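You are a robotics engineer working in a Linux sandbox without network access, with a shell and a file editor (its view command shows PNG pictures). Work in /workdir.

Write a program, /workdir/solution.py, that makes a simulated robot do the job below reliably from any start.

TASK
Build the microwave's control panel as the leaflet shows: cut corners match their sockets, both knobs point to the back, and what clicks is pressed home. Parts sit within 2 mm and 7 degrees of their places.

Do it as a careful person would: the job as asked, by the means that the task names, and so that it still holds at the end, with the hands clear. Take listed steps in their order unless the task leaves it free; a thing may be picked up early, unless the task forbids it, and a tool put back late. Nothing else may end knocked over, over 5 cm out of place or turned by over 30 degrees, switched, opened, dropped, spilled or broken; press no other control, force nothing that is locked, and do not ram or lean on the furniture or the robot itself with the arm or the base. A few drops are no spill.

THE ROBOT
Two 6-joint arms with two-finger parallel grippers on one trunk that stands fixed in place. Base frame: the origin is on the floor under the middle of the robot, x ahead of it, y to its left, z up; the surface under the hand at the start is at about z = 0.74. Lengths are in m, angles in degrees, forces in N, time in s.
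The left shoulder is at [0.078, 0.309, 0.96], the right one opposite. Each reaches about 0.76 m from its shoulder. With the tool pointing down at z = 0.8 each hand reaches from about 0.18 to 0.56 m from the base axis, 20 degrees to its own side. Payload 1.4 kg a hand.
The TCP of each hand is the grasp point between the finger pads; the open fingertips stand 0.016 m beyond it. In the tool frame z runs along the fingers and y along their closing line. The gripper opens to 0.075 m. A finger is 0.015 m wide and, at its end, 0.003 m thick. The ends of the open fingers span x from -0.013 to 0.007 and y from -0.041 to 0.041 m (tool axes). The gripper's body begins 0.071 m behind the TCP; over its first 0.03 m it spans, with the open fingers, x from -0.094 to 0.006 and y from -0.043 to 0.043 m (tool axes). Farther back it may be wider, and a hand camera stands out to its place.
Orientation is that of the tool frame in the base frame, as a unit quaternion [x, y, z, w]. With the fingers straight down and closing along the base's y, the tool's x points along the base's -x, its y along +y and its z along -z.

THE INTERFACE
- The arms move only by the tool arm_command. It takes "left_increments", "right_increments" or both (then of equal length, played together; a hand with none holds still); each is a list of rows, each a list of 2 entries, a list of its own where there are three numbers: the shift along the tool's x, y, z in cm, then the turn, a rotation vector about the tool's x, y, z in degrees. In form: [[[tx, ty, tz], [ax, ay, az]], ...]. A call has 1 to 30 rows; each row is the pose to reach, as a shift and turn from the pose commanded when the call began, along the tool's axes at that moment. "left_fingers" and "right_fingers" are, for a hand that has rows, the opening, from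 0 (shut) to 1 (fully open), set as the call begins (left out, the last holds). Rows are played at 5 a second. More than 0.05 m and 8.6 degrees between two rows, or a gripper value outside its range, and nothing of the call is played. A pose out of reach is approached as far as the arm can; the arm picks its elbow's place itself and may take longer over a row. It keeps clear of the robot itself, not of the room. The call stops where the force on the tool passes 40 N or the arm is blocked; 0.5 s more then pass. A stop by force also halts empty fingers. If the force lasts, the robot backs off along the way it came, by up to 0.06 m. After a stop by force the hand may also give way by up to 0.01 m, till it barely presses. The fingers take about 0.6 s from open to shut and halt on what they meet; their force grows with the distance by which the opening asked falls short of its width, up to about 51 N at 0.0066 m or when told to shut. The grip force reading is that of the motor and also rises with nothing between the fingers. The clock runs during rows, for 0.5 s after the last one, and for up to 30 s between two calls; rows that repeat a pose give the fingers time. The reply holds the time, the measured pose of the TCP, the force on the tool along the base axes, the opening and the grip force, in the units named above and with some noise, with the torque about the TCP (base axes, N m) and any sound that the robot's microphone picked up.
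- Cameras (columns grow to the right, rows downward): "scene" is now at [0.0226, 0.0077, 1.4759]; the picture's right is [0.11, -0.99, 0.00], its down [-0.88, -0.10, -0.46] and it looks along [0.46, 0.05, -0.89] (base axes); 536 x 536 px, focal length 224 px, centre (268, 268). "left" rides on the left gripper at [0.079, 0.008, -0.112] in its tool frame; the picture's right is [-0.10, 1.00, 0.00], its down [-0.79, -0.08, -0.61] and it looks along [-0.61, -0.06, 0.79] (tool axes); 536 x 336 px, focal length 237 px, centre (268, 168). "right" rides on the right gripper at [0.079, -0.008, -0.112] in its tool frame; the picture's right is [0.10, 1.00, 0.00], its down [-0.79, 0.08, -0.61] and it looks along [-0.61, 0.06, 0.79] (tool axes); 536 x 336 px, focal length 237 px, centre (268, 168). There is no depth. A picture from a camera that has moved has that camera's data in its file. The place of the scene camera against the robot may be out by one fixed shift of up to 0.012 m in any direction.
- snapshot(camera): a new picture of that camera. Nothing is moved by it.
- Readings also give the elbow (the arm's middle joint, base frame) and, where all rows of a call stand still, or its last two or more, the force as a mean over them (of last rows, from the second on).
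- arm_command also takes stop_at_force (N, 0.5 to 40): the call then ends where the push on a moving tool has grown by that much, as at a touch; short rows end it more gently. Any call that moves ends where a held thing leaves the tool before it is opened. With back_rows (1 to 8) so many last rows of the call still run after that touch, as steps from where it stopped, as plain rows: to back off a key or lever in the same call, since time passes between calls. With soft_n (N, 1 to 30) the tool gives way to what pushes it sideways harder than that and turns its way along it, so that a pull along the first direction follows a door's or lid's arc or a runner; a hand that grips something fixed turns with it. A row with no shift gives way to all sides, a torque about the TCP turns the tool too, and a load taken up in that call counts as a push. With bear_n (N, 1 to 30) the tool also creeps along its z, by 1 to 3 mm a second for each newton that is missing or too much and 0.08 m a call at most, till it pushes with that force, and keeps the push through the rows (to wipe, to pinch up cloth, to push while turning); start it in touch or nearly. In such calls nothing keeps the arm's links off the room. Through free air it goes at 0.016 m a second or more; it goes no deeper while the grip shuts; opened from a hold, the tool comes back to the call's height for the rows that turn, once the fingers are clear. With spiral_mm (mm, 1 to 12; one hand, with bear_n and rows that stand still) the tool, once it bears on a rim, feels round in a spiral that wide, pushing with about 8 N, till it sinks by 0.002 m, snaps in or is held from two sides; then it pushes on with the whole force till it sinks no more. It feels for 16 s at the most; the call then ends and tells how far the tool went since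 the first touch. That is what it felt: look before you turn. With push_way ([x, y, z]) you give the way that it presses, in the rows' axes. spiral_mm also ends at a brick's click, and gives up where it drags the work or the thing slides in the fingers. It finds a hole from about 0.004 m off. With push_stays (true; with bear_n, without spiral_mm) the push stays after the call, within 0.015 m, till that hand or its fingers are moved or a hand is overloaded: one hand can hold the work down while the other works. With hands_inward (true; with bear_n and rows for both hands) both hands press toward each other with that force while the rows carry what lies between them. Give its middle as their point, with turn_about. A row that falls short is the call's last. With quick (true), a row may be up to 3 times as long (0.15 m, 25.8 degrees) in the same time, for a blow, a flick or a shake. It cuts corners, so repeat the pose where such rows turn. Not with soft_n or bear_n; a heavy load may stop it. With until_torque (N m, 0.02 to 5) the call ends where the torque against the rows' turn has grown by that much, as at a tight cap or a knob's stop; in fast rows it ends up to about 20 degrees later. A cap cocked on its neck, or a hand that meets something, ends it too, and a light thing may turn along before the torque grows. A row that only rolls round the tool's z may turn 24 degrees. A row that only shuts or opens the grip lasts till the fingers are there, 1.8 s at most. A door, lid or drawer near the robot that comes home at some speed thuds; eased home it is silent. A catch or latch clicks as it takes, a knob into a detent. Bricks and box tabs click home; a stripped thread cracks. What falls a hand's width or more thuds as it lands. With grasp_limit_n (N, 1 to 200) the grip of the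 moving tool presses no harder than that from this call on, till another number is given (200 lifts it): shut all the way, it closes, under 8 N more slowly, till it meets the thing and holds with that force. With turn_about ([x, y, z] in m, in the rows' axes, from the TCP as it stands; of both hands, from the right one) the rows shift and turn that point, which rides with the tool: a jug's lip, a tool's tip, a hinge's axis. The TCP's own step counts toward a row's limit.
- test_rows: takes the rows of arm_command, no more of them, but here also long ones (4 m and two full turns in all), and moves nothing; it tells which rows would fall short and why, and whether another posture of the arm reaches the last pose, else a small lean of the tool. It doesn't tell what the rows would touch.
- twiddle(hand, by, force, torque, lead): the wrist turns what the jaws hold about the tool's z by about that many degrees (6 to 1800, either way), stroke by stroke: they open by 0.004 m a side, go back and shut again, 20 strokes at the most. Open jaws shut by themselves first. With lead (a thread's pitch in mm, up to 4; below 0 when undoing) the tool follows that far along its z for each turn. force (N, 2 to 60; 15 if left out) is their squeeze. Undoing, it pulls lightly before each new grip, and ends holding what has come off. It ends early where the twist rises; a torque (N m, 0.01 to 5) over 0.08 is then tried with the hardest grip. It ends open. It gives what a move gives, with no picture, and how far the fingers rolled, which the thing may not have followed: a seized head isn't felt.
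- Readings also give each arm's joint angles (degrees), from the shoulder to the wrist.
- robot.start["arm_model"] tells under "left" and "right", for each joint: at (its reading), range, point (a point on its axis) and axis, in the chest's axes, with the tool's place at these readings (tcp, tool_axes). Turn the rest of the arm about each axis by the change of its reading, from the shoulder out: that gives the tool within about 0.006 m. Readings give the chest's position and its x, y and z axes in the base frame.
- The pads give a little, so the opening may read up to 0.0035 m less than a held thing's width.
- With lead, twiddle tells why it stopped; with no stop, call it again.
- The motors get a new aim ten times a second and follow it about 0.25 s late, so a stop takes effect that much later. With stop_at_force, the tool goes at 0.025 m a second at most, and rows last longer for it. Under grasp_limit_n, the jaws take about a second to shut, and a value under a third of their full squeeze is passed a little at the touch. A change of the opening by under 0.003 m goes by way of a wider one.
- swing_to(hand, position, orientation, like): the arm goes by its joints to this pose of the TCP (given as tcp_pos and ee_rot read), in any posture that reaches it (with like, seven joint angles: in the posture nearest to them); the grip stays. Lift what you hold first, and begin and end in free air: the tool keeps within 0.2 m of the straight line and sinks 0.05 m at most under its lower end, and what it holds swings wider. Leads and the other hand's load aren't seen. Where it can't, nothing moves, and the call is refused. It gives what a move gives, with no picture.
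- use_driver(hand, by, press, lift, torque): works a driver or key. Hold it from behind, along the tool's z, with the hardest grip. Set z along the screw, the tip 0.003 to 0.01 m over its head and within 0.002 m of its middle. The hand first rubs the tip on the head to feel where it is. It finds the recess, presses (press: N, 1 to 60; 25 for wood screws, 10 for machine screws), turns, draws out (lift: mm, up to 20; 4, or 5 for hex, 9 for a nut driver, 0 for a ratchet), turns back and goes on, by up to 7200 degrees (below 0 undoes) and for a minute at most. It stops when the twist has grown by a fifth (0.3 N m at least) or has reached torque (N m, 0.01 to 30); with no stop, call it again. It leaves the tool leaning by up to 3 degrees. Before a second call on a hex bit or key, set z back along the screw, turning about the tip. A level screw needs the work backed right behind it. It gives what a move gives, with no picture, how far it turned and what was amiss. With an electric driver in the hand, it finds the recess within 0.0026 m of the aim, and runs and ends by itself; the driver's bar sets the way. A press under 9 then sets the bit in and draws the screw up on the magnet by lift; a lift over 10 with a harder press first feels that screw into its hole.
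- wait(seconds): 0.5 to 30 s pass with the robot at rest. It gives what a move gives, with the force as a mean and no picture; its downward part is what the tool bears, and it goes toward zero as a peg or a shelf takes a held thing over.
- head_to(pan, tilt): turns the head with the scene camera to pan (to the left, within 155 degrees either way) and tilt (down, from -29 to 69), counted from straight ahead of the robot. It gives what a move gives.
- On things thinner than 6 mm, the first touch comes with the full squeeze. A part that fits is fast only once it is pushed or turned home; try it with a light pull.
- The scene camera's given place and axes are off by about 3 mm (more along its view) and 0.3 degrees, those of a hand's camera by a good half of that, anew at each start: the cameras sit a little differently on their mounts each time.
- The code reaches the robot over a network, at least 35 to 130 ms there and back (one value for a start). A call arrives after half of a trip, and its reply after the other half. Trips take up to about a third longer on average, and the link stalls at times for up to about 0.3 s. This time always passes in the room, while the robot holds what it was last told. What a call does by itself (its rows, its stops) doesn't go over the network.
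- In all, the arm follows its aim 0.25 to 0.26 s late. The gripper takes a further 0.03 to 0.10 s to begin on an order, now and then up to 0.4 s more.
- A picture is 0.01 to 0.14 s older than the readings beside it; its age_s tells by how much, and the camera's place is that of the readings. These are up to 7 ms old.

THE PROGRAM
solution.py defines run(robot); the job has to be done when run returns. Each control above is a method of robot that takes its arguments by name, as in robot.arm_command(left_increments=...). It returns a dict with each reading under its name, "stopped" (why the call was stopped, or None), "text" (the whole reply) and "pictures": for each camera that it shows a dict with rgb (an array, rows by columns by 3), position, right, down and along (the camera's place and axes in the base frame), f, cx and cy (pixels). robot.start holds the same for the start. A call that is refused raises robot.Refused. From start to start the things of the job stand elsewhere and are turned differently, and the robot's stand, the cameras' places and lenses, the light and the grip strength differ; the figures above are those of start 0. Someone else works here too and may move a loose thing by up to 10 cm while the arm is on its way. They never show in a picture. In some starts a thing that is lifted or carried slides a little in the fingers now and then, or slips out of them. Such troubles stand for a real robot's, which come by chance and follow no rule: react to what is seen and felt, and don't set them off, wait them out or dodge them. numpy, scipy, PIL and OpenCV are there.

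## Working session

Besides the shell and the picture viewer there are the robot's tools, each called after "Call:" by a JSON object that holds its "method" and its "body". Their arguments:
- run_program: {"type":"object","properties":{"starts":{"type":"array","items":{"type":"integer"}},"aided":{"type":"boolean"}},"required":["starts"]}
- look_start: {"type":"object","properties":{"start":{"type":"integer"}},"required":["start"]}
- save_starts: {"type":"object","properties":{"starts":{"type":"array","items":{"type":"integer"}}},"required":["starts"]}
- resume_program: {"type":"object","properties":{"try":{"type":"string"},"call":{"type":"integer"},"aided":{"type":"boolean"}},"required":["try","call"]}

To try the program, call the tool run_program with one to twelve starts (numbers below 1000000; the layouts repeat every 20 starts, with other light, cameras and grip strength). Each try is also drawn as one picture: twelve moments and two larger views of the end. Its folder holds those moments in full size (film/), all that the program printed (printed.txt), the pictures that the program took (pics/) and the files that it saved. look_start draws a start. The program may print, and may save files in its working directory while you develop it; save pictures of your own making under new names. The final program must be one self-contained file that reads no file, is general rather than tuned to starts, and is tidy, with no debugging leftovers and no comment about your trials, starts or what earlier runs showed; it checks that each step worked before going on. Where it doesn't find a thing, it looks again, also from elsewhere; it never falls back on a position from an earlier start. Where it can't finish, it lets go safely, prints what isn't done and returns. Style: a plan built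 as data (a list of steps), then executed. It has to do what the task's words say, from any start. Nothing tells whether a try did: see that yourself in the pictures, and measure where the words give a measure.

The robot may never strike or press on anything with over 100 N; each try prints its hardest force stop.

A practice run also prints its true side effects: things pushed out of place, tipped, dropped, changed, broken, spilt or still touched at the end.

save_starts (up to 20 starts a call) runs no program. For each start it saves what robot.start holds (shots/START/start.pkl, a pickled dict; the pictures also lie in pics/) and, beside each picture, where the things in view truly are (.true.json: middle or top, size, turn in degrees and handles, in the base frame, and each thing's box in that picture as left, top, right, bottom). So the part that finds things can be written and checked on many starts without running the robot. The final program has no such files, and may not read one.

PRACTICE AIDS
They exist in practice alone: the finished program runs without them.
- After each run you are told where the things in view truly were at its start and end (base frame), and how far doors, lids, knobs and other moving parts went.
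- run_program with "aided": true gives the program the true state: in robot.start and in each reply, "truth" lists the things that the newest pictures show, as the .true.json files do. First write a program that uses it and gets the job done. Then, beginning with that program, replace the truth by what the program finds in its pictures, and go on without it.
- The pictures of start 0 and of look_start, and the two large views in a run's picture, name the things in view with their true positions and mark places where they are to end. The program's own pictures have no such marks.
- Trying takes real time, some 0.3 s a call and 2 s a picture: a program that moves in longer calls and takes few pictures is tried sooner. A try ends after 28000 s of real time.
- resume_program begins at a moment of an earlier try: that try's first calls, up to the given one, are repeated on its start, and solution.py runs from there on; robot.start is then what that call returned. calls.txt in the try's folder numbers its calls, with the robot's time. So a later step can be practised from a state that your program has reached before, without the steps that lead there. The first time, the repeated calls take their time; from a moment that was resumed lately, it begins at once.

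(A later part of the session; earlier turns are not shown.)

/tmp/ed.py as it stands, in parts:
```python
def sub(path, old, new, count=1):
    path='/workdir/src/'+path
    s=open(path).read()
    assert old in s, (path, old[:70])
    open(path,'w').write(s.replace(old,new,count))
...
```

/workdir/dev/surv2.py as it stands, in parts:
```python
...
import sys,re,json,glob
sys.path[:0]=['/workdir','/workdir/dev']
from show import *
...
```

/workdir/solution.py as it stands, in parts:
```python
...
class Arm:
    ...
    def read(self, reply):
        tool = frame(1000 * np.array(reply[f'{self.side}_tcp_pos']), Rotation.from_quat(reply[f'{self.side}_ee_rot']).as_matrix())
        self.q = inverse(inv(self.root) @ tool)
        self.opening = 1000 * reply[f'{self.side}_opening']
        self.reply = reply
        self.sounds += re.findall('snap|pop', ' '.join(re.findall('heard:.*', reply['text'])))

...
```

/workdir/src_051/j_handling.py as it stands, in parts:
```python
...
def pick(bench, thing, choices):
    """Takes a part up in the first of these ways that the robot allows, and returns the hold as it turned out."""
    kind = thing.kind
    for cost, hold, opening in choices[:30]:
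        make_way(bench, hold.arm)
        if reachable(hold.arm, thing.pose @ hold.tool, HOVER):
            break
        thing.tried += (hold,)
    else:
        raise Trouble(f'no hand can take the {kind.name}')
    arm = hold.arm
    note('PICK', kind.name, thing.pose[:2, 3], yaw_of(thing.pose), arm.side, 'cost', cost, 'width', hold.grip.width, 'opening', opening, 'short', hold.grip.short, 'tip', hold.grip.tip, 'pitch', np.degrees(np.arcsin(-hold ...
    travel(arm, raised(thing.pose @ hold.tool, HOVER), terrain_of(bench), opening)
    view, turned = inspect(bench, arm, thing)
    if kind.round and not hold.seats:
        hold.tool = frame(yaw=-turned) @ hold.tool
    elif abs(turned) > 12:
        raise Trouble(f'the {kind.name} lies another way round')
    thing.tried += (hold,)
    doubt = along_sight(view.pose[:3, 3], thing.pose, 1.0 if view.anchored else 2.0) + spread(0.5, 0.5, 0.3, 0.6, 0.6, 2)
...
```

```bash
cd /workdir && grep -h "TROUBLE\|DROP" runs/053_start12/log.txt | cut -c1-170; echo; grep -h "TROUBLE\|DROP" runs/053_start10/log.txt | cut -c1-140
```

```text
c242 v66 NOTE DROP buzzer [55.33 -13.53 34.16 0.00 0.00 31.72]
c245 v66 TROUBLE dropped on purpose
c401 v108 NOTE DROP relay [-61.33 -4.12 31.41 0.00 0.00 -3.34]
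c404 v108 TROUBLE dropped on purpose
c470 v126 NOTE DROP display module [-152.31 -19.50 21.69 0.00 0.00 -5.76]
c473 v126 TROUBLE dropped on purpose
c538 v144 NOTE DROP timer [47.08 -5.72 34.85 0.00 0.00 9.92]
c541 v144 TROUBLE dropped on purpose
c664 v179 NOTE DROP microswitch [76.54 -3.70 32.81 0.00 0.00 159.18]
c667 v179 TROUBLE dropped on purpose
c915 v242 NOTE DROP start keycap [96.58 -28.54 25.36 0.00 0.00 179.91]
c918 v242 TROUBLE dropped on purpose
c1010 v265 TROUBLE the fingers do not get down beside the start keycap
c1114 v293 NOTE DROP stop keycap [75.27 -39.38 17.77 0.00 0.00 -19.65]
c1117 v293 TROUBLE dropped on purpose
c1333 v352 NOTE DROP fascia [28.80 -27.09 48.31 0.00 0.00 -3.32]
c1336 v352 TROUBLE dropped on purpose

c185 v52 NOTE DROP fuse [-0.40 -37.35 34.21 0.00 0.00 -20.13]
c188 v52 TROUBLE dropped on purpose
c322 v83 NOTE DROP relay [-89.35 -12.39 32.80 0.00 0.00 22.74]
c325 v83 TROUBLE dropped on purpose
c461 v119 NOTE DROP display module [-154.81 -28.24 30.30 0.00 0.00 -16.78]
c464 v119 TROUBLE dropped on purpose
c650 v167 NOTE DROP timer [47.81 -33.26 31.28 0.00 0.00 10.84]
c653 v167 TROUBLE dropped on purpose
c778 v199 TROUBLE the timer lies another way round
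c838 v213 NOTE DROP selector [-36.67 6.70 29.25 0.00 0.00 4.15]
c841 v213 TROUBLE dropped on purpose
c1058 v269 NOTE DROP start keycap [141.37 3.14 55.72 0.00 0.00 22.79]
c1061 v269 TROUBLE dropped on purpose
```

```bash
cd /workdir && cat final.sh && ./final.sh && wc -l solution.py && grep -n "note(\|DBG\|truth\|#D\|open(\|trace_view\|checkpoint\|imwrite\|pickle" solution.py; python3 - <<'E'
import ast,re,collections,builtins
src=open('/workdir/solution.py').read()
t=ast.parse(src)
names=collections.Counter(re.findall(r'[A-Za-z_]\w*',src))
defs=[]
for n in ast.walk(t):
    if isinstance(n,(ast.FunctionDef,ast.ClassDef)): defs.append(n.name)
for n in t.body:
    if isinstance(n,ast.Assign):
        for tg in n.targets:
            for m in ast.walk(tg):
                if isinstance(m,ast.Name): defs.append(m.id)
    if isinstance(n,(ast.Import,ast.ImportFrom)):
        for a in n.names: defs.append(a.asname or a.name)
print('unused:',[d for d in defs if names[d]<2 and not d.startswith('__')])
# undefined globals
import symtable
st=symtable.symtable(src,'s','exec')
glob={s.get_name() for s in st.get_symbols() if s.is_assigned() or s.is_imported() or s.is_namespace()}
def walk(tb):
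    for s in tb.get_symbols():
        if s.is_global() and s.is_referenced() and s.get_name() not in glob and not hasattr(builtins,s.get_name()): print('undefined',tb.get_name(),s.get_name())
        if tb.get_type()=='function' and s.is_local() and not s.is_referenced() and not s.get_name().startswith(('_','.')):
            used=any(s.get_name() in [x.get_name() for x in c.get_symbols()] for c in allkids(tb))
            if not used: print('unused local',tb.get_name(),s.get_name())
    for c in tb.get_children(): walk(c)
def allkids(tb):
    for c in tb.get_children():
        yield c
        yield from allkids(c)
walk(st)
print('max line',max(len(l) for l in src.splitlines()))
E
grep -n "#" solution.py | grep -v "# -----" | cut -c1-210
```

```text
#!/bin/bash
# final build: all modules, debug lines stripped
cd /workdir; cat src/[a-w]_*.py | grep -v '#D$' > solution.py; python3 -c "import solution" && wc -l solution.py
2560 solution.py
2560 solution.py
unused: ['run']
unused local ring outer
unused local ring z0
unused local ring z1
unused local ring paint
unused local __init__ other
unused local box_grips width
unused local box_grips depth
unused local box_grips tip
unused local round_grips diameter
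unused local round_grips tip
unused local work at
unused local between marks
unused local between times
unused local light poses
unused local match across
unused local __init__ robot
unused local known kind
unused local known score
unused local in_the_way self
unused local in_the_way view
unused local around place
unused local far_grips margin
unused local far_holds thing
unused local far_holds tools
unused local pick cost
unused local genexpr trace
unused local locate reading
unused local hand_for opening
unused local hand_for terrain
unused local how_it_sits bench
unused local how_it_sits doubt
unused local sits_right step
max line 160
567:# An arm's errors: joint offsets, shift and tilt of its root, nudge of its camera, backlash.
569:# The hand as balls (x, y, z and radius) and the trunk's front corner, as the robot keeps them apart.
824:# Reaches of an arm, and how far its hand sags there beyond what the calibration near the board accounts for.
1799:# How far the tone of each paint may stray in a picture; a vivid paint strays more.
1804:# Which end face shows a pattern: the relay's top (1) is printed, and keycaps and knobs are hollow underneath (-1).
```

```bash
cd /workdir && cat > dev/lint.py <<'E'
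import ast
src=open('/workdir/solution.py').read()
t=ast.parse(src)
for f in ast.walk(t):
    if isinstance(f,(ast.FunctionDef,)):
        stores={a.arg for a in f.args.args+f.args.kwonlyargs}|{n.id for n in ast.walk(f) if isinstance(n,ast.Name) and isinstance(n.ctx,ast.Store)}
        loads={n.id for n in ast.walk(f) if isinstance(n,ast.Name) and isinstance(n.ctx,ast.Load)}|{n.target.id for n in ast.walk(f) if isinstance(n,ast.AugAssign) and isinstance(n.target,ast.Name)}
        for s in sorted(stores-loads-{'_'}): print(f.lineno,f.name,s)
stores={n.attr for n in ast.walk(t) if isinstance(n,ast.Attribute) and isinstance(n.ctx,ast.Store)}
stores|={n.target.id for c in ast.walk(t) if isinstance(c,ast.ClassDef) for n in c.body if isinstance(n,ast.AnnAssign)}
loads={n.attr for n in ast.walk(t) if isinstance(n,ast.Attribute) and isinstance(n.ctx,ast.Load)}
print('attrs never read',stores-loads)
E
python3 dev/lint.py; grep -n "sits_right\|trace" solution.py
```

```text
1659 pick cost
2444 sits_right step
attrs never read set()
1879:def climb(bench, traces, poses, widths):
1881:    kind = traces[0].kind
1886:        scores = sum(trace.outline(trials.reshape(-1, 4, 4), width) for trace in traces).reshape(len(poses), -1)
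1891:def leads(bench, traces, near, reach):
1893:    kind, rng, count = traces[0].kind, bench.rng, 8000
1897:    shown = np.mean([trace.patch(spots[None])[0] for trace in traces], 0)
1908:    scores = sum(np.concatenate([trace.outline(some, 2.5) for some in np.array_split(poses, 8)]) for trace in traces)
1911:    return climb(bench, traces, poses[crowd <= (12 if reach > 50 else 40)][:50], (3, 2.5, 2, 2, 1.5, 1.5, 1.2, 1.2))
1923:    traces, terrain = [Traces(bench, view, kind) for view in views], terrain_of(bench, margin=1.0)
1935:        filling, pattern = np.mean([(trace.filling(pose), trace.pattern(pose)) for trace in traces], 0)
1940:    poses, turns, found = leads(bench, traces, near, 15), frame(R=QUARTER_TURNS), []
1941:    turned = climb(bench, traces, about_middle(kind, poses[0], turns), (2, 2, 1.5, 1.5, 1.2, 1.2))
1951:    traces = [Traces(bench, view, kind) for view in views_of(bench, frame([-30, 0, 0]) @ level(near, 15), 290, (0, 50, -50))]
1952:    fillings = [(np.mean([trace.filling(pose) for trace in traces]), pose) for pose in leads(bench, traces, near, 160)] if traces else []
2444:def sits_right(step, thing, pose, support):
2457:    if not sits_right(step, thing, pose, support):
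2460:    if not sits_right(step, thing, pose, support):
```

```bash
cd /workdir && sed -i 's/sits_right(step, thing/sits_right(thing/' src/l_job.py && python3 - <<'E'
import sys
sys.path.insert(0,'/workdir/dev')
from ed import *
sub('j_handling.py',"for cost, hold, opening in choices[:30]:","for _, hold, opening in choices[:30]:")
sub('j_handling.py',"'cost', cost, 'width'","'cost', _, 'width'")
E
grep -n "sits_right" dev/*.py; ./final.sh && python3 dev/lint.py && cp solution.py final_054.py
```

```text
2560 solution.py
attrs never read set()
```

Call:
{"method": "run_program", "body": {"starts": [305,306,307,308,309,310,311,312,313,314,315,316]}}

```text
start 305: the program ran to its end; ended at 1148 s after 901 calls; force stops 0; side effects: none; picture: runs/054_start305/film.png
truly, at the start (base frame, m): power selector middle [0.48, 0.428, 0.758], turned -166.0 degrees; clockwork timer middle [0.592, 0.364, 0.758], turned 51.0 degrees; stop keycap middle [0.699, -0.183, 0.751], turned -22.0 degrees; start keycap middle [0.42, -0.146, 0.751], turned 23.0 degrees; door plunger middle [0.546, -0.408, 0.756], turned 108.0 degrees; display module middle [0.463, 0.137, 0.749], turned -173.0 degrees; relay middle [0.28, 0.28, 0.748], turned -125.0 degrees; buzzer middle [0.482, 0.226, 0.747], turned 80.0 degrees; line fuse middle [0.523, 0.317, 0.755], turned -114.0 degrees; microswitch middle [0.381, 0.217, 0.748], turned 62.0 degrees; microswitch middle [0.414, -0.091, 0.748], turned 59.0 degrees; fascia middle [0.67, 0.12, 0.748], turned 101.0 degrees; display bezel middle [0.444, 0.012, 0.746], turned 150.0 degrees; small knob middle [0.474, -0.152, 0.749], turned 52.0 degrees; large knob middle [0.571, -0.275, 0.749], turned 84.0 degrees; grooved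 block middle [0.523, 0.317, 0.747], turned -114.0 degrees
truly, at the end (base frame, m): stop keycap middle [0.555, -0.044, 0.777], turned 90.0 degrees; start keycap middle [0.555, -0.068, 0.777], turned 90.0 degrees; door plunger middle [0.555, -0.096, 0.772], turned -90.0 degrees; fascia middle [0.555, 0.03, 0.772], turned -90.0 degrees; display bezel middle [0.555, 0.144, 0.783], turned 90.0 degrees; small knob middle [0.555, 0.074, 0.79], turned -90.0 degrees; large knob middle [0.555, 0.016, 0.79], turned -90.0 degrees; grooved block middle [0.523, 0.317, 0.747], turned -114.0 degrees
The panel is built.

start 306: the program ran to its end; ended at 1195 s after 866 calls; force stops 0; side effects: none; picture: runs/054_start306/film.png
truly, at the start (base frame, m): power selector middle [0.417, 0.099, 0.758], turned 51.0 degrees; clockwork timer middle [0.676, 0.346, 0.758], turned -61.0 degrees; stop keycap middle [0.493, -0.261, 0.751], turned -54.0 degrees; start keycap middle [0.397, -0.278, 0.751], turned 72.0 degrees; door plunger middle [0.428, -0.222, 0.756], turned -53.0 degrees; display module middle [0.537, 0.328, 0.749], turned -21.0 degrees; relay middle [0.452, 0.173, 0.748], turned 98.0 degrees; buzzer middle [0.476, 0.302, 0.747], turned -25.0 degrees; line fuse middle [0.422, 0.34, 0.755], turned -83.0 degrees; microswitch middle [0.356, 0.063, 0.748], turned -11.0 degrees; microswitch middle [0.4, 0.037, 0.748], turned 14.0 degrees; fascia middle [0.632, 0.126, 0.748], turned -68.0 degrees; display bezel middle [0.632, -0.271, 0.746], turned 53.0 degrees; small knob middle [0.501, -0.364, 0.749], turned 76.0 degrees; large knob middle [0.512, -0.165, 0.749], turned -170.0 degrees; grooved block middle [0.422, 0.34, 0.747], turned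 -83.0 degrees
truly, at the end (base frame, m): clockwork timer middle [0.505, 0.066, 0.774], turned -90.0 degrees; stop keycap middle [0.505, 0.006, 0.777], turned 90.0 degrees; start keycap middle [0.505, -0.018, 0.777], turned -90.0 degrees; door plunger middle [0.505, -0.046, 0.772], turned 90.0 degrees; fascia middle [0.505, 0.08, 0.772], turned -90.0 degrees; display bezel middle [0.505, 0.194, 0.783], turned 90.0 degrees; small knob middle [0.505, 0.124, 0.79], turned -90.0 degrees; large knob middle [0.505, 0.066, 0.79], turned -92.0 degrees; grooved block middle [0.423, 0.342, 0.747], turned -84.0 degrees
Taking up the door plunger again: the door plunger is not where it was.
Taking up the start keycap again: the start keycap has shifted in the fingers.
The panel is built.

start 307: the program ran to its end; ended at 1096 s after 889 calls; force stops 0; side effects: none; picture: runs/054_start307/film.png
truly, at the start (base frame, m): power selector middle [0.411, 0.013, 0.758], turned 33.0 degrees; clockwork timer middle [0.547, 0.222, 0.758], turned -45.0 degrees; stop keycap middle [0.395, -0.086, 0.751], turned -157.0 degrees; start keycap middle [0.433, -0.267, 0.751], turned -130.0 degrees; door plunger middle [0.231, -0.306, 0.756], turned -40.0 degrees; display module middle [0.563, 0.406, 0.749], turned -96.0 degrees; relay middle [0.62, 0.369, 0.748], turned -107.0 degrees; buzzer middle [0.631, 0.247, 0.747], turned -157.0 degrees; line fuse middle [0.552, 0.292, 0.755], turned -105.0 degrees; microswitch middle [0.424, -0.384, 0.748], turned -156.0 degrees; microswitch middle [0.311, -0.07, 0.748], turned 83.0 degrees; fascia middle [0.635, -0.014, 0.748], turned -89.0 degrees; display bezel middle [0.597, -0.393, 0.746], turned 40.0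 degrees; small knob middle [0.422, -0.544, 0.749], turned -165.0 degrees; large knob middle [0.498, -0.292, 0.749], turned 16.0 degrees; grooved block middle [0.552, 0.292, 0.747], turned -105.0 degrees
truly, at the end (base frame, m): power selector middle [0.505, 0.024, 0.774], turned -90.0 degrees; clockwork timer middle [0.505, -0.034, 0.774], turned -90.0 degrees; stop keycap middle [0.505, -0.094, 0.777], turned -90.0 degrees; start keycap middle [0.505, -0.118, 0.777], turned -90.0 degrees; door plunger middle [0.505, -0.146, 0.772], turned 90.0 degrees; display module middle [0.505, 0.094, 0.765], turned -90.0 degrees; relay middle [0.505, 0.054, 0.765], turned -90.0 degrees; buzzer middle [0.505, -0.07, 0.763], turned 171.0 degrees; line fuse middle [0.505, -0.002, 0.765], turned -90.0 degrees; microswitch middle [0.505, -0.094, 0.764], turned -90.0 degrees; microswitch middle [0.505, -0.118, 0.764], turned 90.0 degrees; fascia middle [0.505, -0.02, 0.772], turned -90.0 degrees; display bezel middle [0.505, 0.094, 0.783], turned 90.0 degrees; small knob middle [0.505, 0.024, 0.79], turned -90.0 degrees; large knob middle [0.505, -0.034, 0.79], turned -89.0 degrees
Taking up the fuse again: the fingers missed the fuse.
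The panel is built.

start 308: the program ran to its end; ended at 1071 s after 793 calls; force stops 0; side effects: none; picture: runs/054_start308/film.png
truly, at the start (base frame, m): clockwork timer middle [0.609, 0.339, 0.758], turned 127.0 degrees; stop keycap middle [0.284, -0.025, 0.751], turned 147.0 degrees; door plunger middle [0.359, -0.164, 0.756], turned -154.0 degrees; display module middle [0.264, 0.116, 0.749], turned -126.0 degrees; relay middle [0.626, 0.195, 0.748], turned -3.0 degrees; buzzer middle [0.324, 0.355, 0.747], turned 5.0 degrees; line fuse middle [0.341, 0.294, 0.755], turned -93.0 degrees; microswitch middle [0.451, -0.132, 0.748], turned -38.0 degrees; microswitch middle [0.405, 0.186, 0.748], turned 43.0 degrees; fascia middle [0.631, -0.041, 0.748], turned 105.0 degrees; display bezel middle [0.354, 0.01, 0.746], turned -92.0 degrees; small knob middle [0.442, -0.357, 0.749], turned -75.0 degrees; large knob middle [0.475, -0.228, 0.749], turned -170.0 degrees; grooved block middle [0.341, 0.294, 0.747], turned -93.0 degrees
truly, at the end (base frame, m): clockwork timer middle [0.505, 0.066, 0.774], turned -90.0 degrees; stop keycap middle [0.505, 0.006, 0.777], turned 90.0 degrees; start keycap middle [0.505, -0.018, 0.777], turned 91.0 degrees; door plunger middle [0.505, -0.046, 0.772], turned -90.0 degrees; fascia middle [0.505, 0.08, 0.772], turned -90.0 degrees; display bezel middle [0.505, 0.194, 0.783], turned -89.0 degrees; small knob middle [0.505, 0.124, 0.79], turned -90.0 degrees; large knob middle [0.505, 0.066, 0.79], turned -90.0 degrees; grooved block middle [0.341, 0.294, 0.747], turned -93.0 degrees
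The panel is built.

start 309: the program ran to its end; ended at 1020 s after 820 calls; force stops 0; side effects: none; picture: runs/054_start309/film.png
truly, at the start (base frame, m): power selector middle [0.488, 0.436, 0.758], turned 77.0 degrees; clockwork timer middle [0.581, 0.277, 0.758], turned 0.0 degrees; stop keycap middle [0.391, -0.269, 0.751], turned -37.0 degrees; start keycap middle [0.435, 0.085, 0.751], turned -52.0 degrees; door plunger middle [0.496, -0.31, 0.756], turned -51.0 degrees; display module middle [0.279, 0.244, 0.749], turned -93.0 degrees; relay middle [0.347, 0.353, 0.748], turned -176.0 degrees; buzzer middle [0.575, 0.066, 0.747], turned -25.0 degrees; line fuse middle [0.405, 0.161, 0.755], turned -65.0 degrees; microswitch middle [0.565, -0.077, 0.748], turned 159.0 degrees; microswitch middle [0.704, -0.247, 0.748], turned 179.0 degrees; fascia middle [0.654, -0.048, 0.748], turned 86.0 degrees; display bezel middle [0.38, -0.113, 0.746], turned 112.0 degrees; small knob middle [0.65, -0.264, 0.749], turned -155.0 degrees; large knob middle [0.783, -0.246, 0.749], turned -65.0 degrees; grooved block middle [0.405, 0.161, 0.747], turned -65.0 degrees
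truly, at the end (base frame, m): power selector middle [0.505, 0.024, 0.774], turned -90.0 degrees; clockwork timer middle [0.505, -0.034, 0.774], turned -90.0 degrees; stop keycap middle [0.505, -0.094, 0.777], turned 90.0 degrees; door plunger middle [0.505, -0.146, 0.772], turned 90.0 degrees; display module middle [0.505, 0.094, 0.765], turned -90.0 degrees; fascia middle [0.505, -0.02, 0.772], turned -90.0 degrees; display bezel middle [0.505, 0.094, 0.783], turned 90.0 degrees; small knob middle [0.505, 0.024, 0.79], turned -91.0 degrees; large knob middle [0.505, -0.034, 0.79], turned -91.0 degrees
Taking up the start keycap again: the start keycap is not where it was.
The panel is built.

start 310: the program ran to its end; ended at 1095 s after 875 calls; force stops 0; side effects: none; picture: runs/054_start310/film.png
truly, at the start (base frame, m): power selector middle [0.472, 0.393, 0.758], turned 90.0 degrees; clockwork timer middle [0.603, 0.246, 0.758], turned -158.0 degrees; stop keycap middle [0.704, -0.157, 0.751], turned 142.0 degrees; start keycap middle [0.429, -0.456, 0.751], turned 124.0 degrees; door plunger middle [0.478, -0.391, 0.756], turned -8.0 degrees; display module middle [0.636, 0.136, 0.749], turned 78.0 degrees; relay middle [0.394, 0.039, 0.748], turned 63.0 degrees; buzzer middle [0.309, 0.21, 0.747], turned 110.0 degrees; line fuse middle [0.383, 0.239, 0.755], turned -99.0 degrees; microswitch middle [0.372, -0.119, 0.748], turned 149.0 degrees; microswitch middle [0.228, -0.146, 0.748], turned -42.0 degrees; fascia middle [0.63, -0.077, 0.748], turned -90.0 degrees; display bezel middle [0.308, -0.343, 0.746], turned 6.0 degrees; small knob middle [0.512, -0.28, 0.749], turned -62.0 degrees; large knob middle [0.435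, -0.281, 0.749], turned -48.0 degrees; grooved block middle [0.383, 0.239, 0.747], turned -99.0 degrees
truly, at the end (base frame, m): power selector middle [0.505, 0.024, 0.774], turned -90.0 degrees; clockwork timer middle [0.505, -0.034, 0.774], turned -90.0 degrees; stop keycap middle [0.505, -0.094, 0.777], turned 90.0 degrees; door plunger middle [0.505, -0.146, 0.772], turned 90.0 degrees; display module middle [0.505, 0.094, 0.765], turned -89.0 degrees; fascia middle [0.505, -0.02, 0.772], turned -90.0 degrees; display bezel middle [0.505, 0.094, 0.783], turned 90.0 degrees; small knob middle [0.505, 0.024, 0.79], turned -90.0 degrees; large knob middle [0.505, -0.034, 0.79], turned -90.0 degrees; grooved block middle [0.383, 0.239, 0.747], turned -99.0 degrees
Taking up the timer again: the timer is not where it was.
The panel is built.

start 311: the program ran to its end; ended at 1068 s after 844 calls; force stops 0; side effects: none; picture: runs/054_start311/film.png
truly, at the start (base frame, m): power selector middle [0.418, 0.16, 0.758], turned 35.0 degrees; clockwork timer middle [0.664, 0.129, 0.758], turned -178.0 degrees; stop keycap middle [0.51, -0.255, 0.751], turned -148.0 degrees; start keycap middle [0.464, -0.276, 0.751], turned -113.0 degrees; door plunger middle [0.517, -0.458, 0.756], turned 142.0 degrees; display module middle [0.658, 0.225, 0.749], turned 119.0 degrees; relay middle [0.328, -0.032, 0.748], turned -11.0 degrees; buzzer middle [0.378, 0.017, 0.747], turned -175.0 degrees; line fuse middle [0.553, 0.317, 0.755], turned -78.0 degrees; microswitch middle [0.431, -0.318, 0.748], turned -149.0 degrees; microswitch middle [0.573, -0.262, 0.748], turned -149.0 degrees; fascia middle [0.628, -0.07, 0.748], turned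 73.0 degrees; display bezel middle [0.287, -0.136, 0.746], turned -117.0 degrees; small knob middle [0.395, -0.115, 0.749], turned 30.0 degrees; large knob middle [0.319, -0.242, 0.749], turned 178.0 degrees; grooved block middle [0.553, 0.317, 0.747], turned -78.0 degrees
truly, at the end (base frame, m): clockwork timer middle [0.505, -0.034, 0.774], turned -90.0 degrees; stop keycap middle [0.505, -0.094, 0.777], turned -90.0 degrees; start keycap middle [0.505, -0.118, 0.777], turned -91.0 degrees; door plunger middle [0.505, -0.146, 0.772], turned -90.0 degrees; fascia middle [0.505, -0.02, 0.772], turned -90.0 degrees; display bezel middle [0.505, 0.094, 0.783], turned -90.0 degrees; small knob middle [0.505, 0.024, 0.79], turned -89.0 degrees; large knob middle [0.505, -0.034, 0.79], turned -91.0 degrees
Taking up the small knob again: the small knob does not go in.
The panel is built.

start 312: the program ran to its end; ended at 1011 s after 801 calls; force stops 1, the hardest at 40 N; side effects: none; picture: runs/054_start312/film.png
truly, at the start (base frame, m): power selector middle [0.654, 0.36, 0.758], turned -29.0 degrees; clockwork timer middle [0.65, 0.296, 0.758], turned -98.0 degrees; stop keycap middle [0.405, -0.279, 0.751], turned -68.0 degrees; start keycap middle [0.548, -0.208, 0.751], turned -116.0 degrees; door plunger middle [0.28, -0.031, 0.756], turned 99.0 degrees; display module middle [0.36, 0.419, 0.749], turned 68.0 degrees; relay middle [0.464, 0.5, 0.748], turned 169.0 degrees; buzzer middle [0.6, 0.418, 0.747], turned 170.0 degrees; line fuse middle [0.369, 0.348, 0.755], turned -75.0 degrees; microswitch middle [0.318, 0.15, 0.748], turned 78.0 degrees; microswitch middle [0.26, 0.025, 0.748], turned -102.0 degrees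; fascia middle [0.624, 0.06, 0.748], turned -78.0 degrees; display bezel middle [0.385, 0.15, 0.746], turned -171.0 degrees; small knob middle [0.334, -0.082, 0.749], turned -130.0 degrees; large knob middle [0.605, -0.168, 0.749], turned -13.0 degrees; grooved block middle [0.369, 0.348, 0.747], turned -75.0 degrees
truly, at the end (base frame, m): clockwork timer middle [0.505, 0.066, 0.774], turned -90.0 degrees; stop keycap middle [0.505, 0.006, 0.777], turned 89.0 degrees; start keycap middle [0.505, -0.018, 0.777], turned 90.0 degrees; door plunger middle [0.505, -0.046, 0.772], turned 90.0 degrees; fascia middle [0.505, 0.08, 0.772], turned -90.0 degrees; display bezel middle [0.505, 0.194, 0.783], turned 90.0 degrees; small knob middle [0.505, 0.124, 0.79], turned -89.0 degrees; large knob middle [0.505, 0.066, 0.79], turned -90.0 degrees; grooved block middle [0.369, 0.348, 0.747], turned -75.0 degrees
Taking up the start keycap again: the right arm was stopped: stopped in row 10 (right hand): the force on the tool passed its limit at 40 N (the readings are from after the stop); the commanded pose is now the measured one.
The panel is built.

start 313: the program ran to its end; ended at 1141 s after 888 calls; force stops 0; side effects: none; picture: runs/054_start313/film.png
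truly, at the start (base frame, m): power selector middle [0.384, 0.114, 0.758], turned 130.0 degrees; clockwork timer middle [0.385, 0.225, 0.758], turned -128.0 degrees; stop keycap middle [0.28, -0.016, 0.751], turned 110.0 degrees; start keycap middle [0.558, -0.123, 0.751], turned -144.0 degrees; door plunger middle [0.552, -0.222, 0.756], turned 9.0 degrees; display module middle [0.541, 0.385, 0.749], turned -133.0 degrees; relay middle [0.492, 0.499, 0.748], turned -80.0 degrees; buzzer middle [0.223, 0.34, 0.747], turned 138.0 degrees; microswitch middle [0.43, -0.278, 0.748], turned 10.0 degrees; microswitch middle [0.276, -0.228, 0.748], turned 146.0 degrees; fascia middle [0.599, 0.072, 0.748], turned -94.0 degrees; display bezel middle [0.496, -0.399, 0.746], turned -93.0 degrees; small knob middle [0.475, -0.3, 0.749], turned -150.0 degrees; large knob middle [0.565, -0.343, 0.749], turned 85.0 degrees; grooved block middle [0.533, 0.315, 0.747], turned -70.0 degrees
truly, at the end (base frame, m): stop keycap middle [0.505, 0.006, 0.777], turned 90.0 degrees; start keycap middle [0.505, -0.018, 0.777], turned -90.0 degrees; door plunger middle [0.505, -0.046, 0.772], turned 90.0 degrees; fascia middle [0.505, 0.08, 0.772], turned -90.0 degrees; display bezel middle [0.505, 0.194, 0.783], turned -90.0 degrees; small knob middle [0.505, 0.124, 0.79], turned -90.0 degrees; large knob middle [0.505, 0.066, 0.79], turned -90.0 degrees; grooved block middle [0.533, 0.315, 0.747], turned -70.0 degrees
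The panel is built.

start 314: the program ran to its end; ended at 1094 s after 836 calls; force stops 0; side effects: none; picture: runs/054_start314/film.png
truly, at the start (base frame, m): power selector middle [0.276, 0.195, 0.758], turned 127.0 degrees; stop keycap middle [0.519, -0.166, 0.751], turned 131.0 degrees; start keycap middle [0.391, -0.056, 0.751], turned 125.0 degrees; door plunger middle [0.485, -0.104, 0.756], turned -73.0 degrees; display module middle [0.289, 0.441, 0.749], turned -62.0 degrees; relay middle [0.726, 0.365, 0.748], turned -68.0 degrees; buzzer middle [0.394, 0.128, 0.747], turned 172.0 degrees; line fuse middle [0.475, 0.466, 0.755], turned -96.0 degrees; microswitch middle [0.261, -0.211, 0.748], turned 29.0 degrees; fascia middle [0.43, 0.349, 0.748], turned -176.0 degrees; display bezel middle [0.407, 0.075, 0.746], turned -15.0 degrees; small knob middle [0.23, 0.066, 0.749], turned -28.0 degrees; large knob middle [0.334, 0.002, 0.749], turned -172.0 degrees; grooved block middle [0.475, 0.466, 0.747], turned -96.0 degrees
truly, at the end (base frame, m): stop keycap middle [0.505, 0.056, 0.777], turned -90.0 degrees; start keycap middle [0.505, 0.032, 0.777], turned 90.0 degrees; door plunger middle [0.505, 0.004, 0.772], turned -90.0 degrees; fascia middle [0.505, 0.13, 0.772], turned -90.0 degrees; display bezel middle [0.505, 0.244, 0.783], turned -90.0 degrees; small knob middle [0.505, 0.174, 0.79], turned -89.0 degrees; large knob middle [0.505, 0.116, 0.79], turned -90.0 degrees; grooved block middle [0.475, 0.466, 0.747], turned -96.0 degrees
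Taking up the small knob again: the small knob does not go in.
The panel is built.

start 315: the program ran to its end; ended at 1175 s after 934 calls; force stops 0; side effects: none; picture: runs/054_start315/film.png
truly, at the start (base frame, m): power selector middle [0.723, 0.305, 0.758], turned 105.0 degrees; clockwork timer middle [0.573, 0.189, 0.758], turned 69.0 degrees; stop keycap middle [0.429, -0.347, 0.751], turned -134.0 degrees; door plunger middle [0.412, -0.044, 0.756], turned -69.0 degrees; display module middle [0.435, 0.114, 0.749], turned -65.0 degrees; relay middle [0.48, 0.0, 0.748], turned 72.0 degrees; buzzer middle [0.385, 0.146, 0.747], turned -166.0 degrees; line fuse middle [0.446, 0.266, 0.755], turned -56.0 degrees; microswitch middle [0.467, -0.186, 0.748], turned 177.0 degrees; microswitch middle [0.603, -0.204, 0.748], turned -143.0 degrees; fascia middle [0.709, -0.046, 0.748], turned -102.0 degrees; display bezel middle [0.471, -0.055, 0.746], turned 84.0 degrees; large knob middle [0.501, -0.317, 0.749], turned -26.0 degrees; grooved block middle [0.446, 0.266, 0.747], turned -56.0 degrees
truly, at the end (base frame, m): power selector middle [0.555, -0.026, 0.774], turned -90.0 degrees; clockwork timer middle [0.555, -0.084, 0.774], turned -90.0 degrees; stop keycap middle [0.555, -0.144, 0.777], turned -90.0 degrees; door plunger middle [0.555, -0.196, 0.772], turned -90.0 degrees; display module middle [0.555, 0.044, 0.765], turned -89.0 degrees; fascia middle [0.555, -0.07, 0.772], turned -90.0 degrees; display bezel middle [0.555, 0.044, 0.783], turned 91.0 degrees; small knob middle [0.555, -0.026, 0.79], turned -91.0 degrees; large knob middle [0.555, -0.084, 0.79], turned -90.0 degrees; grooved block middle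 [0.446, 0.266, 0.747], turned -56.0 degrees
The panel is built.

start 316: the program ran to its end; ended at 1376 s after 1076 calls; force stops 0; side effects: none; picture: runs/054_start316/film.png
truly, at the start (base frame, m): power selector middle [0.41, -0.072, 0.758], turned -161.0 degrees; clockwork timer middle [0.617, 0.231, 0.758], turned 46.0 degrees; stop keycap middle [0.267, -0.358, 0.751], turned 10.0 degrees; start keycap middle [0.628, -0.348, 0.751], turned -94.0 degrees; door plunger middle [0.564, -0.347, 0.756], turned 87.0 degrees; display module middle [0.524, 0.18, 0.749], turned -176.0 degrees; relay middle [0.418, -0.207, 0.748], turned -87.0 degrees; buzzer middle [0.338, 0.061, 0.747], turned 93.0 degrees; line fuse middle [0.326, 0.11, 0.755], turned -66.0 degrees; microswitch middle [0.578, 0.02, 0.748], turned 179.0 degrees; microswitch middle [0.707, -0.315, 0.748], turned 135.0 degrees; fascia middle [0.675, -0.111, 0.748], turned 92.0 degrees; display bezel middle [0.608, -0.535, 0.746], turned 44.0 degrees; small knob middle [0.382, -0.156, 0.749], turned 23.0 degrees; large knob middle [0.512, -0.42, 0.749], turned -148.0 degrees; grooved block middle [0.326, 0.11, 0.747], turned -66.0 degrees
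truly, at the end (base frame, m): power selector middle [0.505, -0.026, 0.774], turned -90.0 degrees; clockwork timer middle [0.505, -0.084, 0.774], turned -90.0 degrees; stop keycap middle [0.505, -0.144, 0.777], turned 90.0 degrees; start keycap middle [0.505, -0.168, 0.777], turned -90.0 degrees; door plunger middle [0.505, -0.196, 0.772], turned 90.0 degrees; buzzer middle [0.505, -0.12, 0.763], turned 6.0 degrees; line fuse middle [0.505, -0.052, 0.765], turned -90.0 degrees; microswitch middle [0.505, -0.168, 0.764], turned -90.0 degrees; fascia middle [0.505, -0.07, 0.772], turned -90.0 degrees; display bezel middle [0.505, 0.044, 0.783], turned 90.0 degrees; small knob middle [0.505, -0.026, 0.79], turned -90.0 degrees; large knob middle [0.505, -0.084, 0.79], turned -90.0 degrees
Taking up the fuse again: the fuse is not where it was.
Taking up the fuse again: the fuse is not where it was.
Taking up the fuse again: the fingers missed the fuse.
Taking up the fuse again: no hand can take the fuse.
Taking up the fuse again: the fuse is not where it was.
The panel is built.
```

View /workdir/runs/054_start316/film.png

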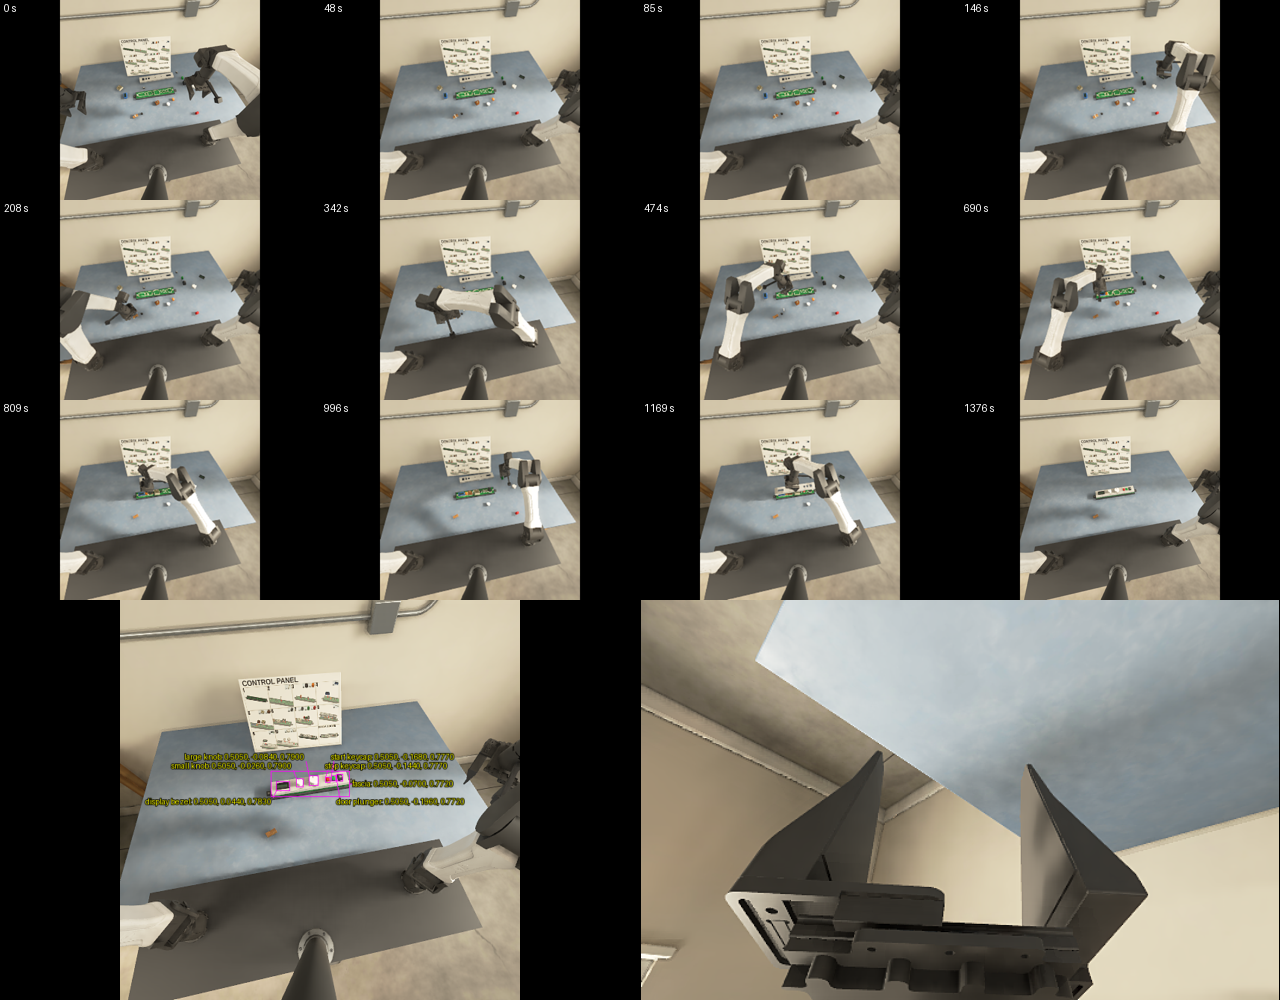

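```bash
cd /workdir && cat dev/pics.py && ls runs/054_start312 && grep -n -i "force on the tool passed\|40 N" runs/054_start312/calls.txt | cut -c1-300; sed -n 1,3p runs/054_start312/calls.txt | cut -c1-300; for r in $(ls runs | grep ^054); do echo $r $(grep -o -i "thud[a-z]*\|pop\b\|snap\b\|crack[a-z]*" runs/$r/calls.txt | sort | uniq -c | tr '\n' ' '); done
```

```text
import sys, cv2, numpy as np, glob
run, scale, crop = sys.argv[1], float(sys.argv[2]), sys.argv[3]
ims=[]
for n in sys.argv[4:]:
    f=glob.glob(f'/workdir/runs/{run}/pics/{int(n):03d}_*.png')[0]
    im=cv2.imread(f)
    if crop=='tip': im=im[90:290,150:390]
    im=cv2.resize(im,None,fx=scale,fy=scale,interpolation=cv2.INTER_CUBIC)
    cv2.putText(im,n,(5,20),0,0.7,(0,255,255),2); ims.append(im)
per=max(1,1500//ims[0].shape[1])
while len(ims)%per: ims.append(ims[0]*0)
cv2.imwrite('/tmp/z.png',np.vstack([np.hstack(ims[i:i+per]) for i in range(0,len(ims),per)]))
calls.txt
film
film.png
pics
printed.txt
solution.py
1 0.1 s snapshot
2 0.3 s test_rows
3 3.5 s arm_command
054_start305
054_start306
054_start307
054_start308
054_start309
054_start310
054_start311
054_start312
054_start313
054_start314
054_start315
054_start316
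```

```bash
cd /workdir && ls runs/054_start316/pics | grep png | wc -l && awk '/snapshot/{n++; if(n>=34&&n<=80) printf "%d:c%s:%s  ", n, $1, $2}' runs/054_start316/calls.txt; echo; ls runs/054_start316/pics | grep png | sed -n '1,6p;40,46p' | tr '\n' ' '; python3 dev/pics.py 054_start316 0.9 all 39 40 41 42 43 44 45 46 47 48 49 50
```

```text
275
34:c112:152.9  35:c115:156.9  36:c118:161.7  37:c121:165.1  38:c124:170.3  39:c127:175.6  40:c130:178.4  41:c133:181.5  42:c136:185.7  43:c142:195.1  44:c144:197.5  45:c147:200.6  46:c149:202.3  47:c151:203.9  48:c155:206.0  49:c166:225.8  50:c172:237.0  51:c176:240.7  52:c180:246.2  53:c184:250.7  54:c189:255.4  55:c193:260.7  56:c197:268.8  57:c201:272.3  58:c205:277.6  59:c210:286.1  60:c214:289.7  61:c219:296.1  62:c223:305.8  63:c230:320.4  64:c232:322.7  65:c234:324.4  66:c241:332.8  67:c245:336.4  68:c249:341.9  69:c253:346.3  70:c257:349.8  71:c261:355.1  72:c265:363.9  73:c269:367.4  74:c273:372.9  75:c277:383.5  76:c282:388.3  77:c287:395.1  78:c292:401.1  79:c297:405.6  80:c302:412.2  
000_left.png 000_right.png 000_scene.png 001_left.png 004_right.png 010_left.png 1043_right.png 1047_right.png 104_left.png 1054_right.png 1066_right.png 1068_right.png 1071_right.png Traceback (most recent call last):
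  File "/workdir/dev/pics.py", line 5, in <module>
    f=glob.glob(f'/workdir/runs/{run}/pics/{int(n):03d}_*.png')[0]
      ~~~~~~~~~~~~~~~~~~~~~~~~~~~~~~~~~~~~~~~~~~~~~~~~~~~~~~~~~^^^
IndexError: list index out of range
```

View /tmp/z.png

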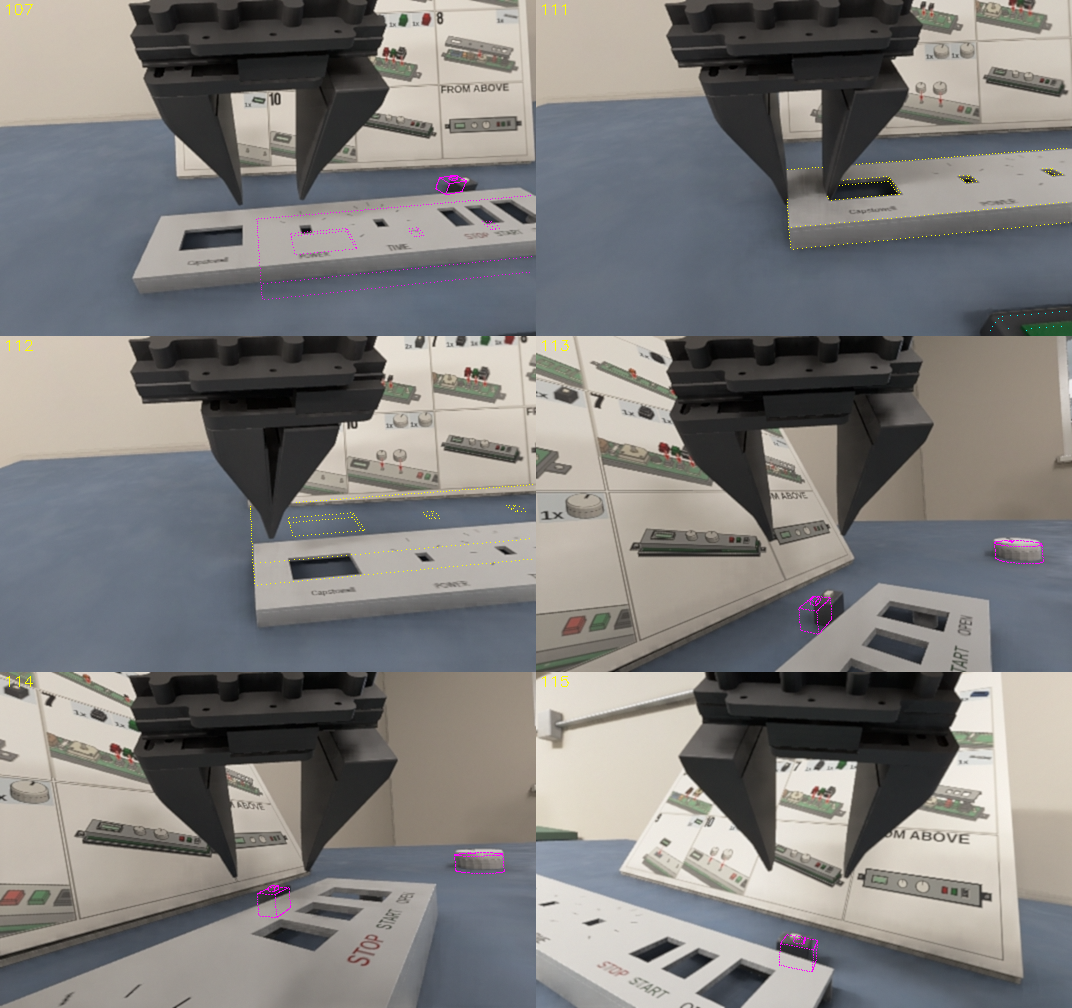

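```bash
cd /workdir && python3 dev/pics.py 054_start316 0.9 all 142 144 147 149 151 155 166 172 176 180 184 189
```

```text
Traceback (most recent call last):
  File "/workdir/dev/pics.py", line 5, in <module>
    f=glob.glob(f'/workdir/runs/{run}/pics/{int(n):03d}_*.png')[0]
      ~~~~~~~~~~~~~~~~~~~~~~~~~~~~~~~~~~~~~~~~~~~~~~~~~~~~~~~~~^^^
IndexError: list index out of range
```

View /tmp/z.png

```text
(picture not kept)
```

```bash
cd /workdir && ls runs/054_start316/pics | grep png | sort -n | sed -n '36,110p' | sed 's/.png//' | tr '\n' ' '; sed -n 135,170p runs/054_start316/calls.txt | tr '\n' ';'
```

```text
131_right 134_right 138_right 141_right 145_right 148_right 152_right 155_right 158_right 162_right 168_left 171_left 174_left 176_left 178_left 182_left 195_right 202_left 206_left 210_left 215_left 220_left 224_left 229_left 233_left 237_left 243_left 247_left 252_left 257_left 265_right 267_right 269_right 276_right 280_right 285_right 289_right 293_right 297_right 302_right 306_right 310_right 315_right 320_right 325_right 331_right 336_right 341_right 348_left 352_left 356_left 360_left 366_left 370_left 375_left 379_left 384_left 389_left 394_left 398_left 403_left 408_left 412_left 416_left 422_right 425_right 427_right 430_right 432_right 436_right 438_right 441_right 444_right 449_right 456_right 135 185.6 s arm_command;136 185.7 s snapshot;137 186.3 s test_rows;138 189.5 s arm_command;139 189.6 s test_rows;140 189.7 s test_rows;141 195.1 s arm_command;142 195.1 s snapshot;143 197.4 s arm_command;144 197.5 s snapshot;145 199.3 s arm_command;146 200.5 s arm_command;147 200.6 s snapshot;148 202.2 s arm_command;149 202.3 s snapshot;150 203.9 s arm_command;151 203.9 s snapshot;152 204.1 s test_rows;153 204.1 s test_rows;154 205.9 s arm_command;155 206.0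 s snapshot;156 208.4 s arm_command;157 209.6 s arm_command;158 211.2 s arm_command;159 212.8 s arm_command;160 213.0 s test_rows;161 218.2 s arm_command;162 218.2 s test_rows;163 218.3 s test_rows;164 224.6 s arm_command;165 225.7 s wait;166 225.8 s snapshot;167 226.4 s test_rows;168 232.6 s arm_command;169 232.6 s test_rows;170 232.7 s test_rows;
```

```bash
cd /workdir && python3 dev/pics.py 054_start316 0.9 all 168 178 182 195 202 206 210 215 220 224 229 233 237 243 247 && echo ok
```

```text
ok
```

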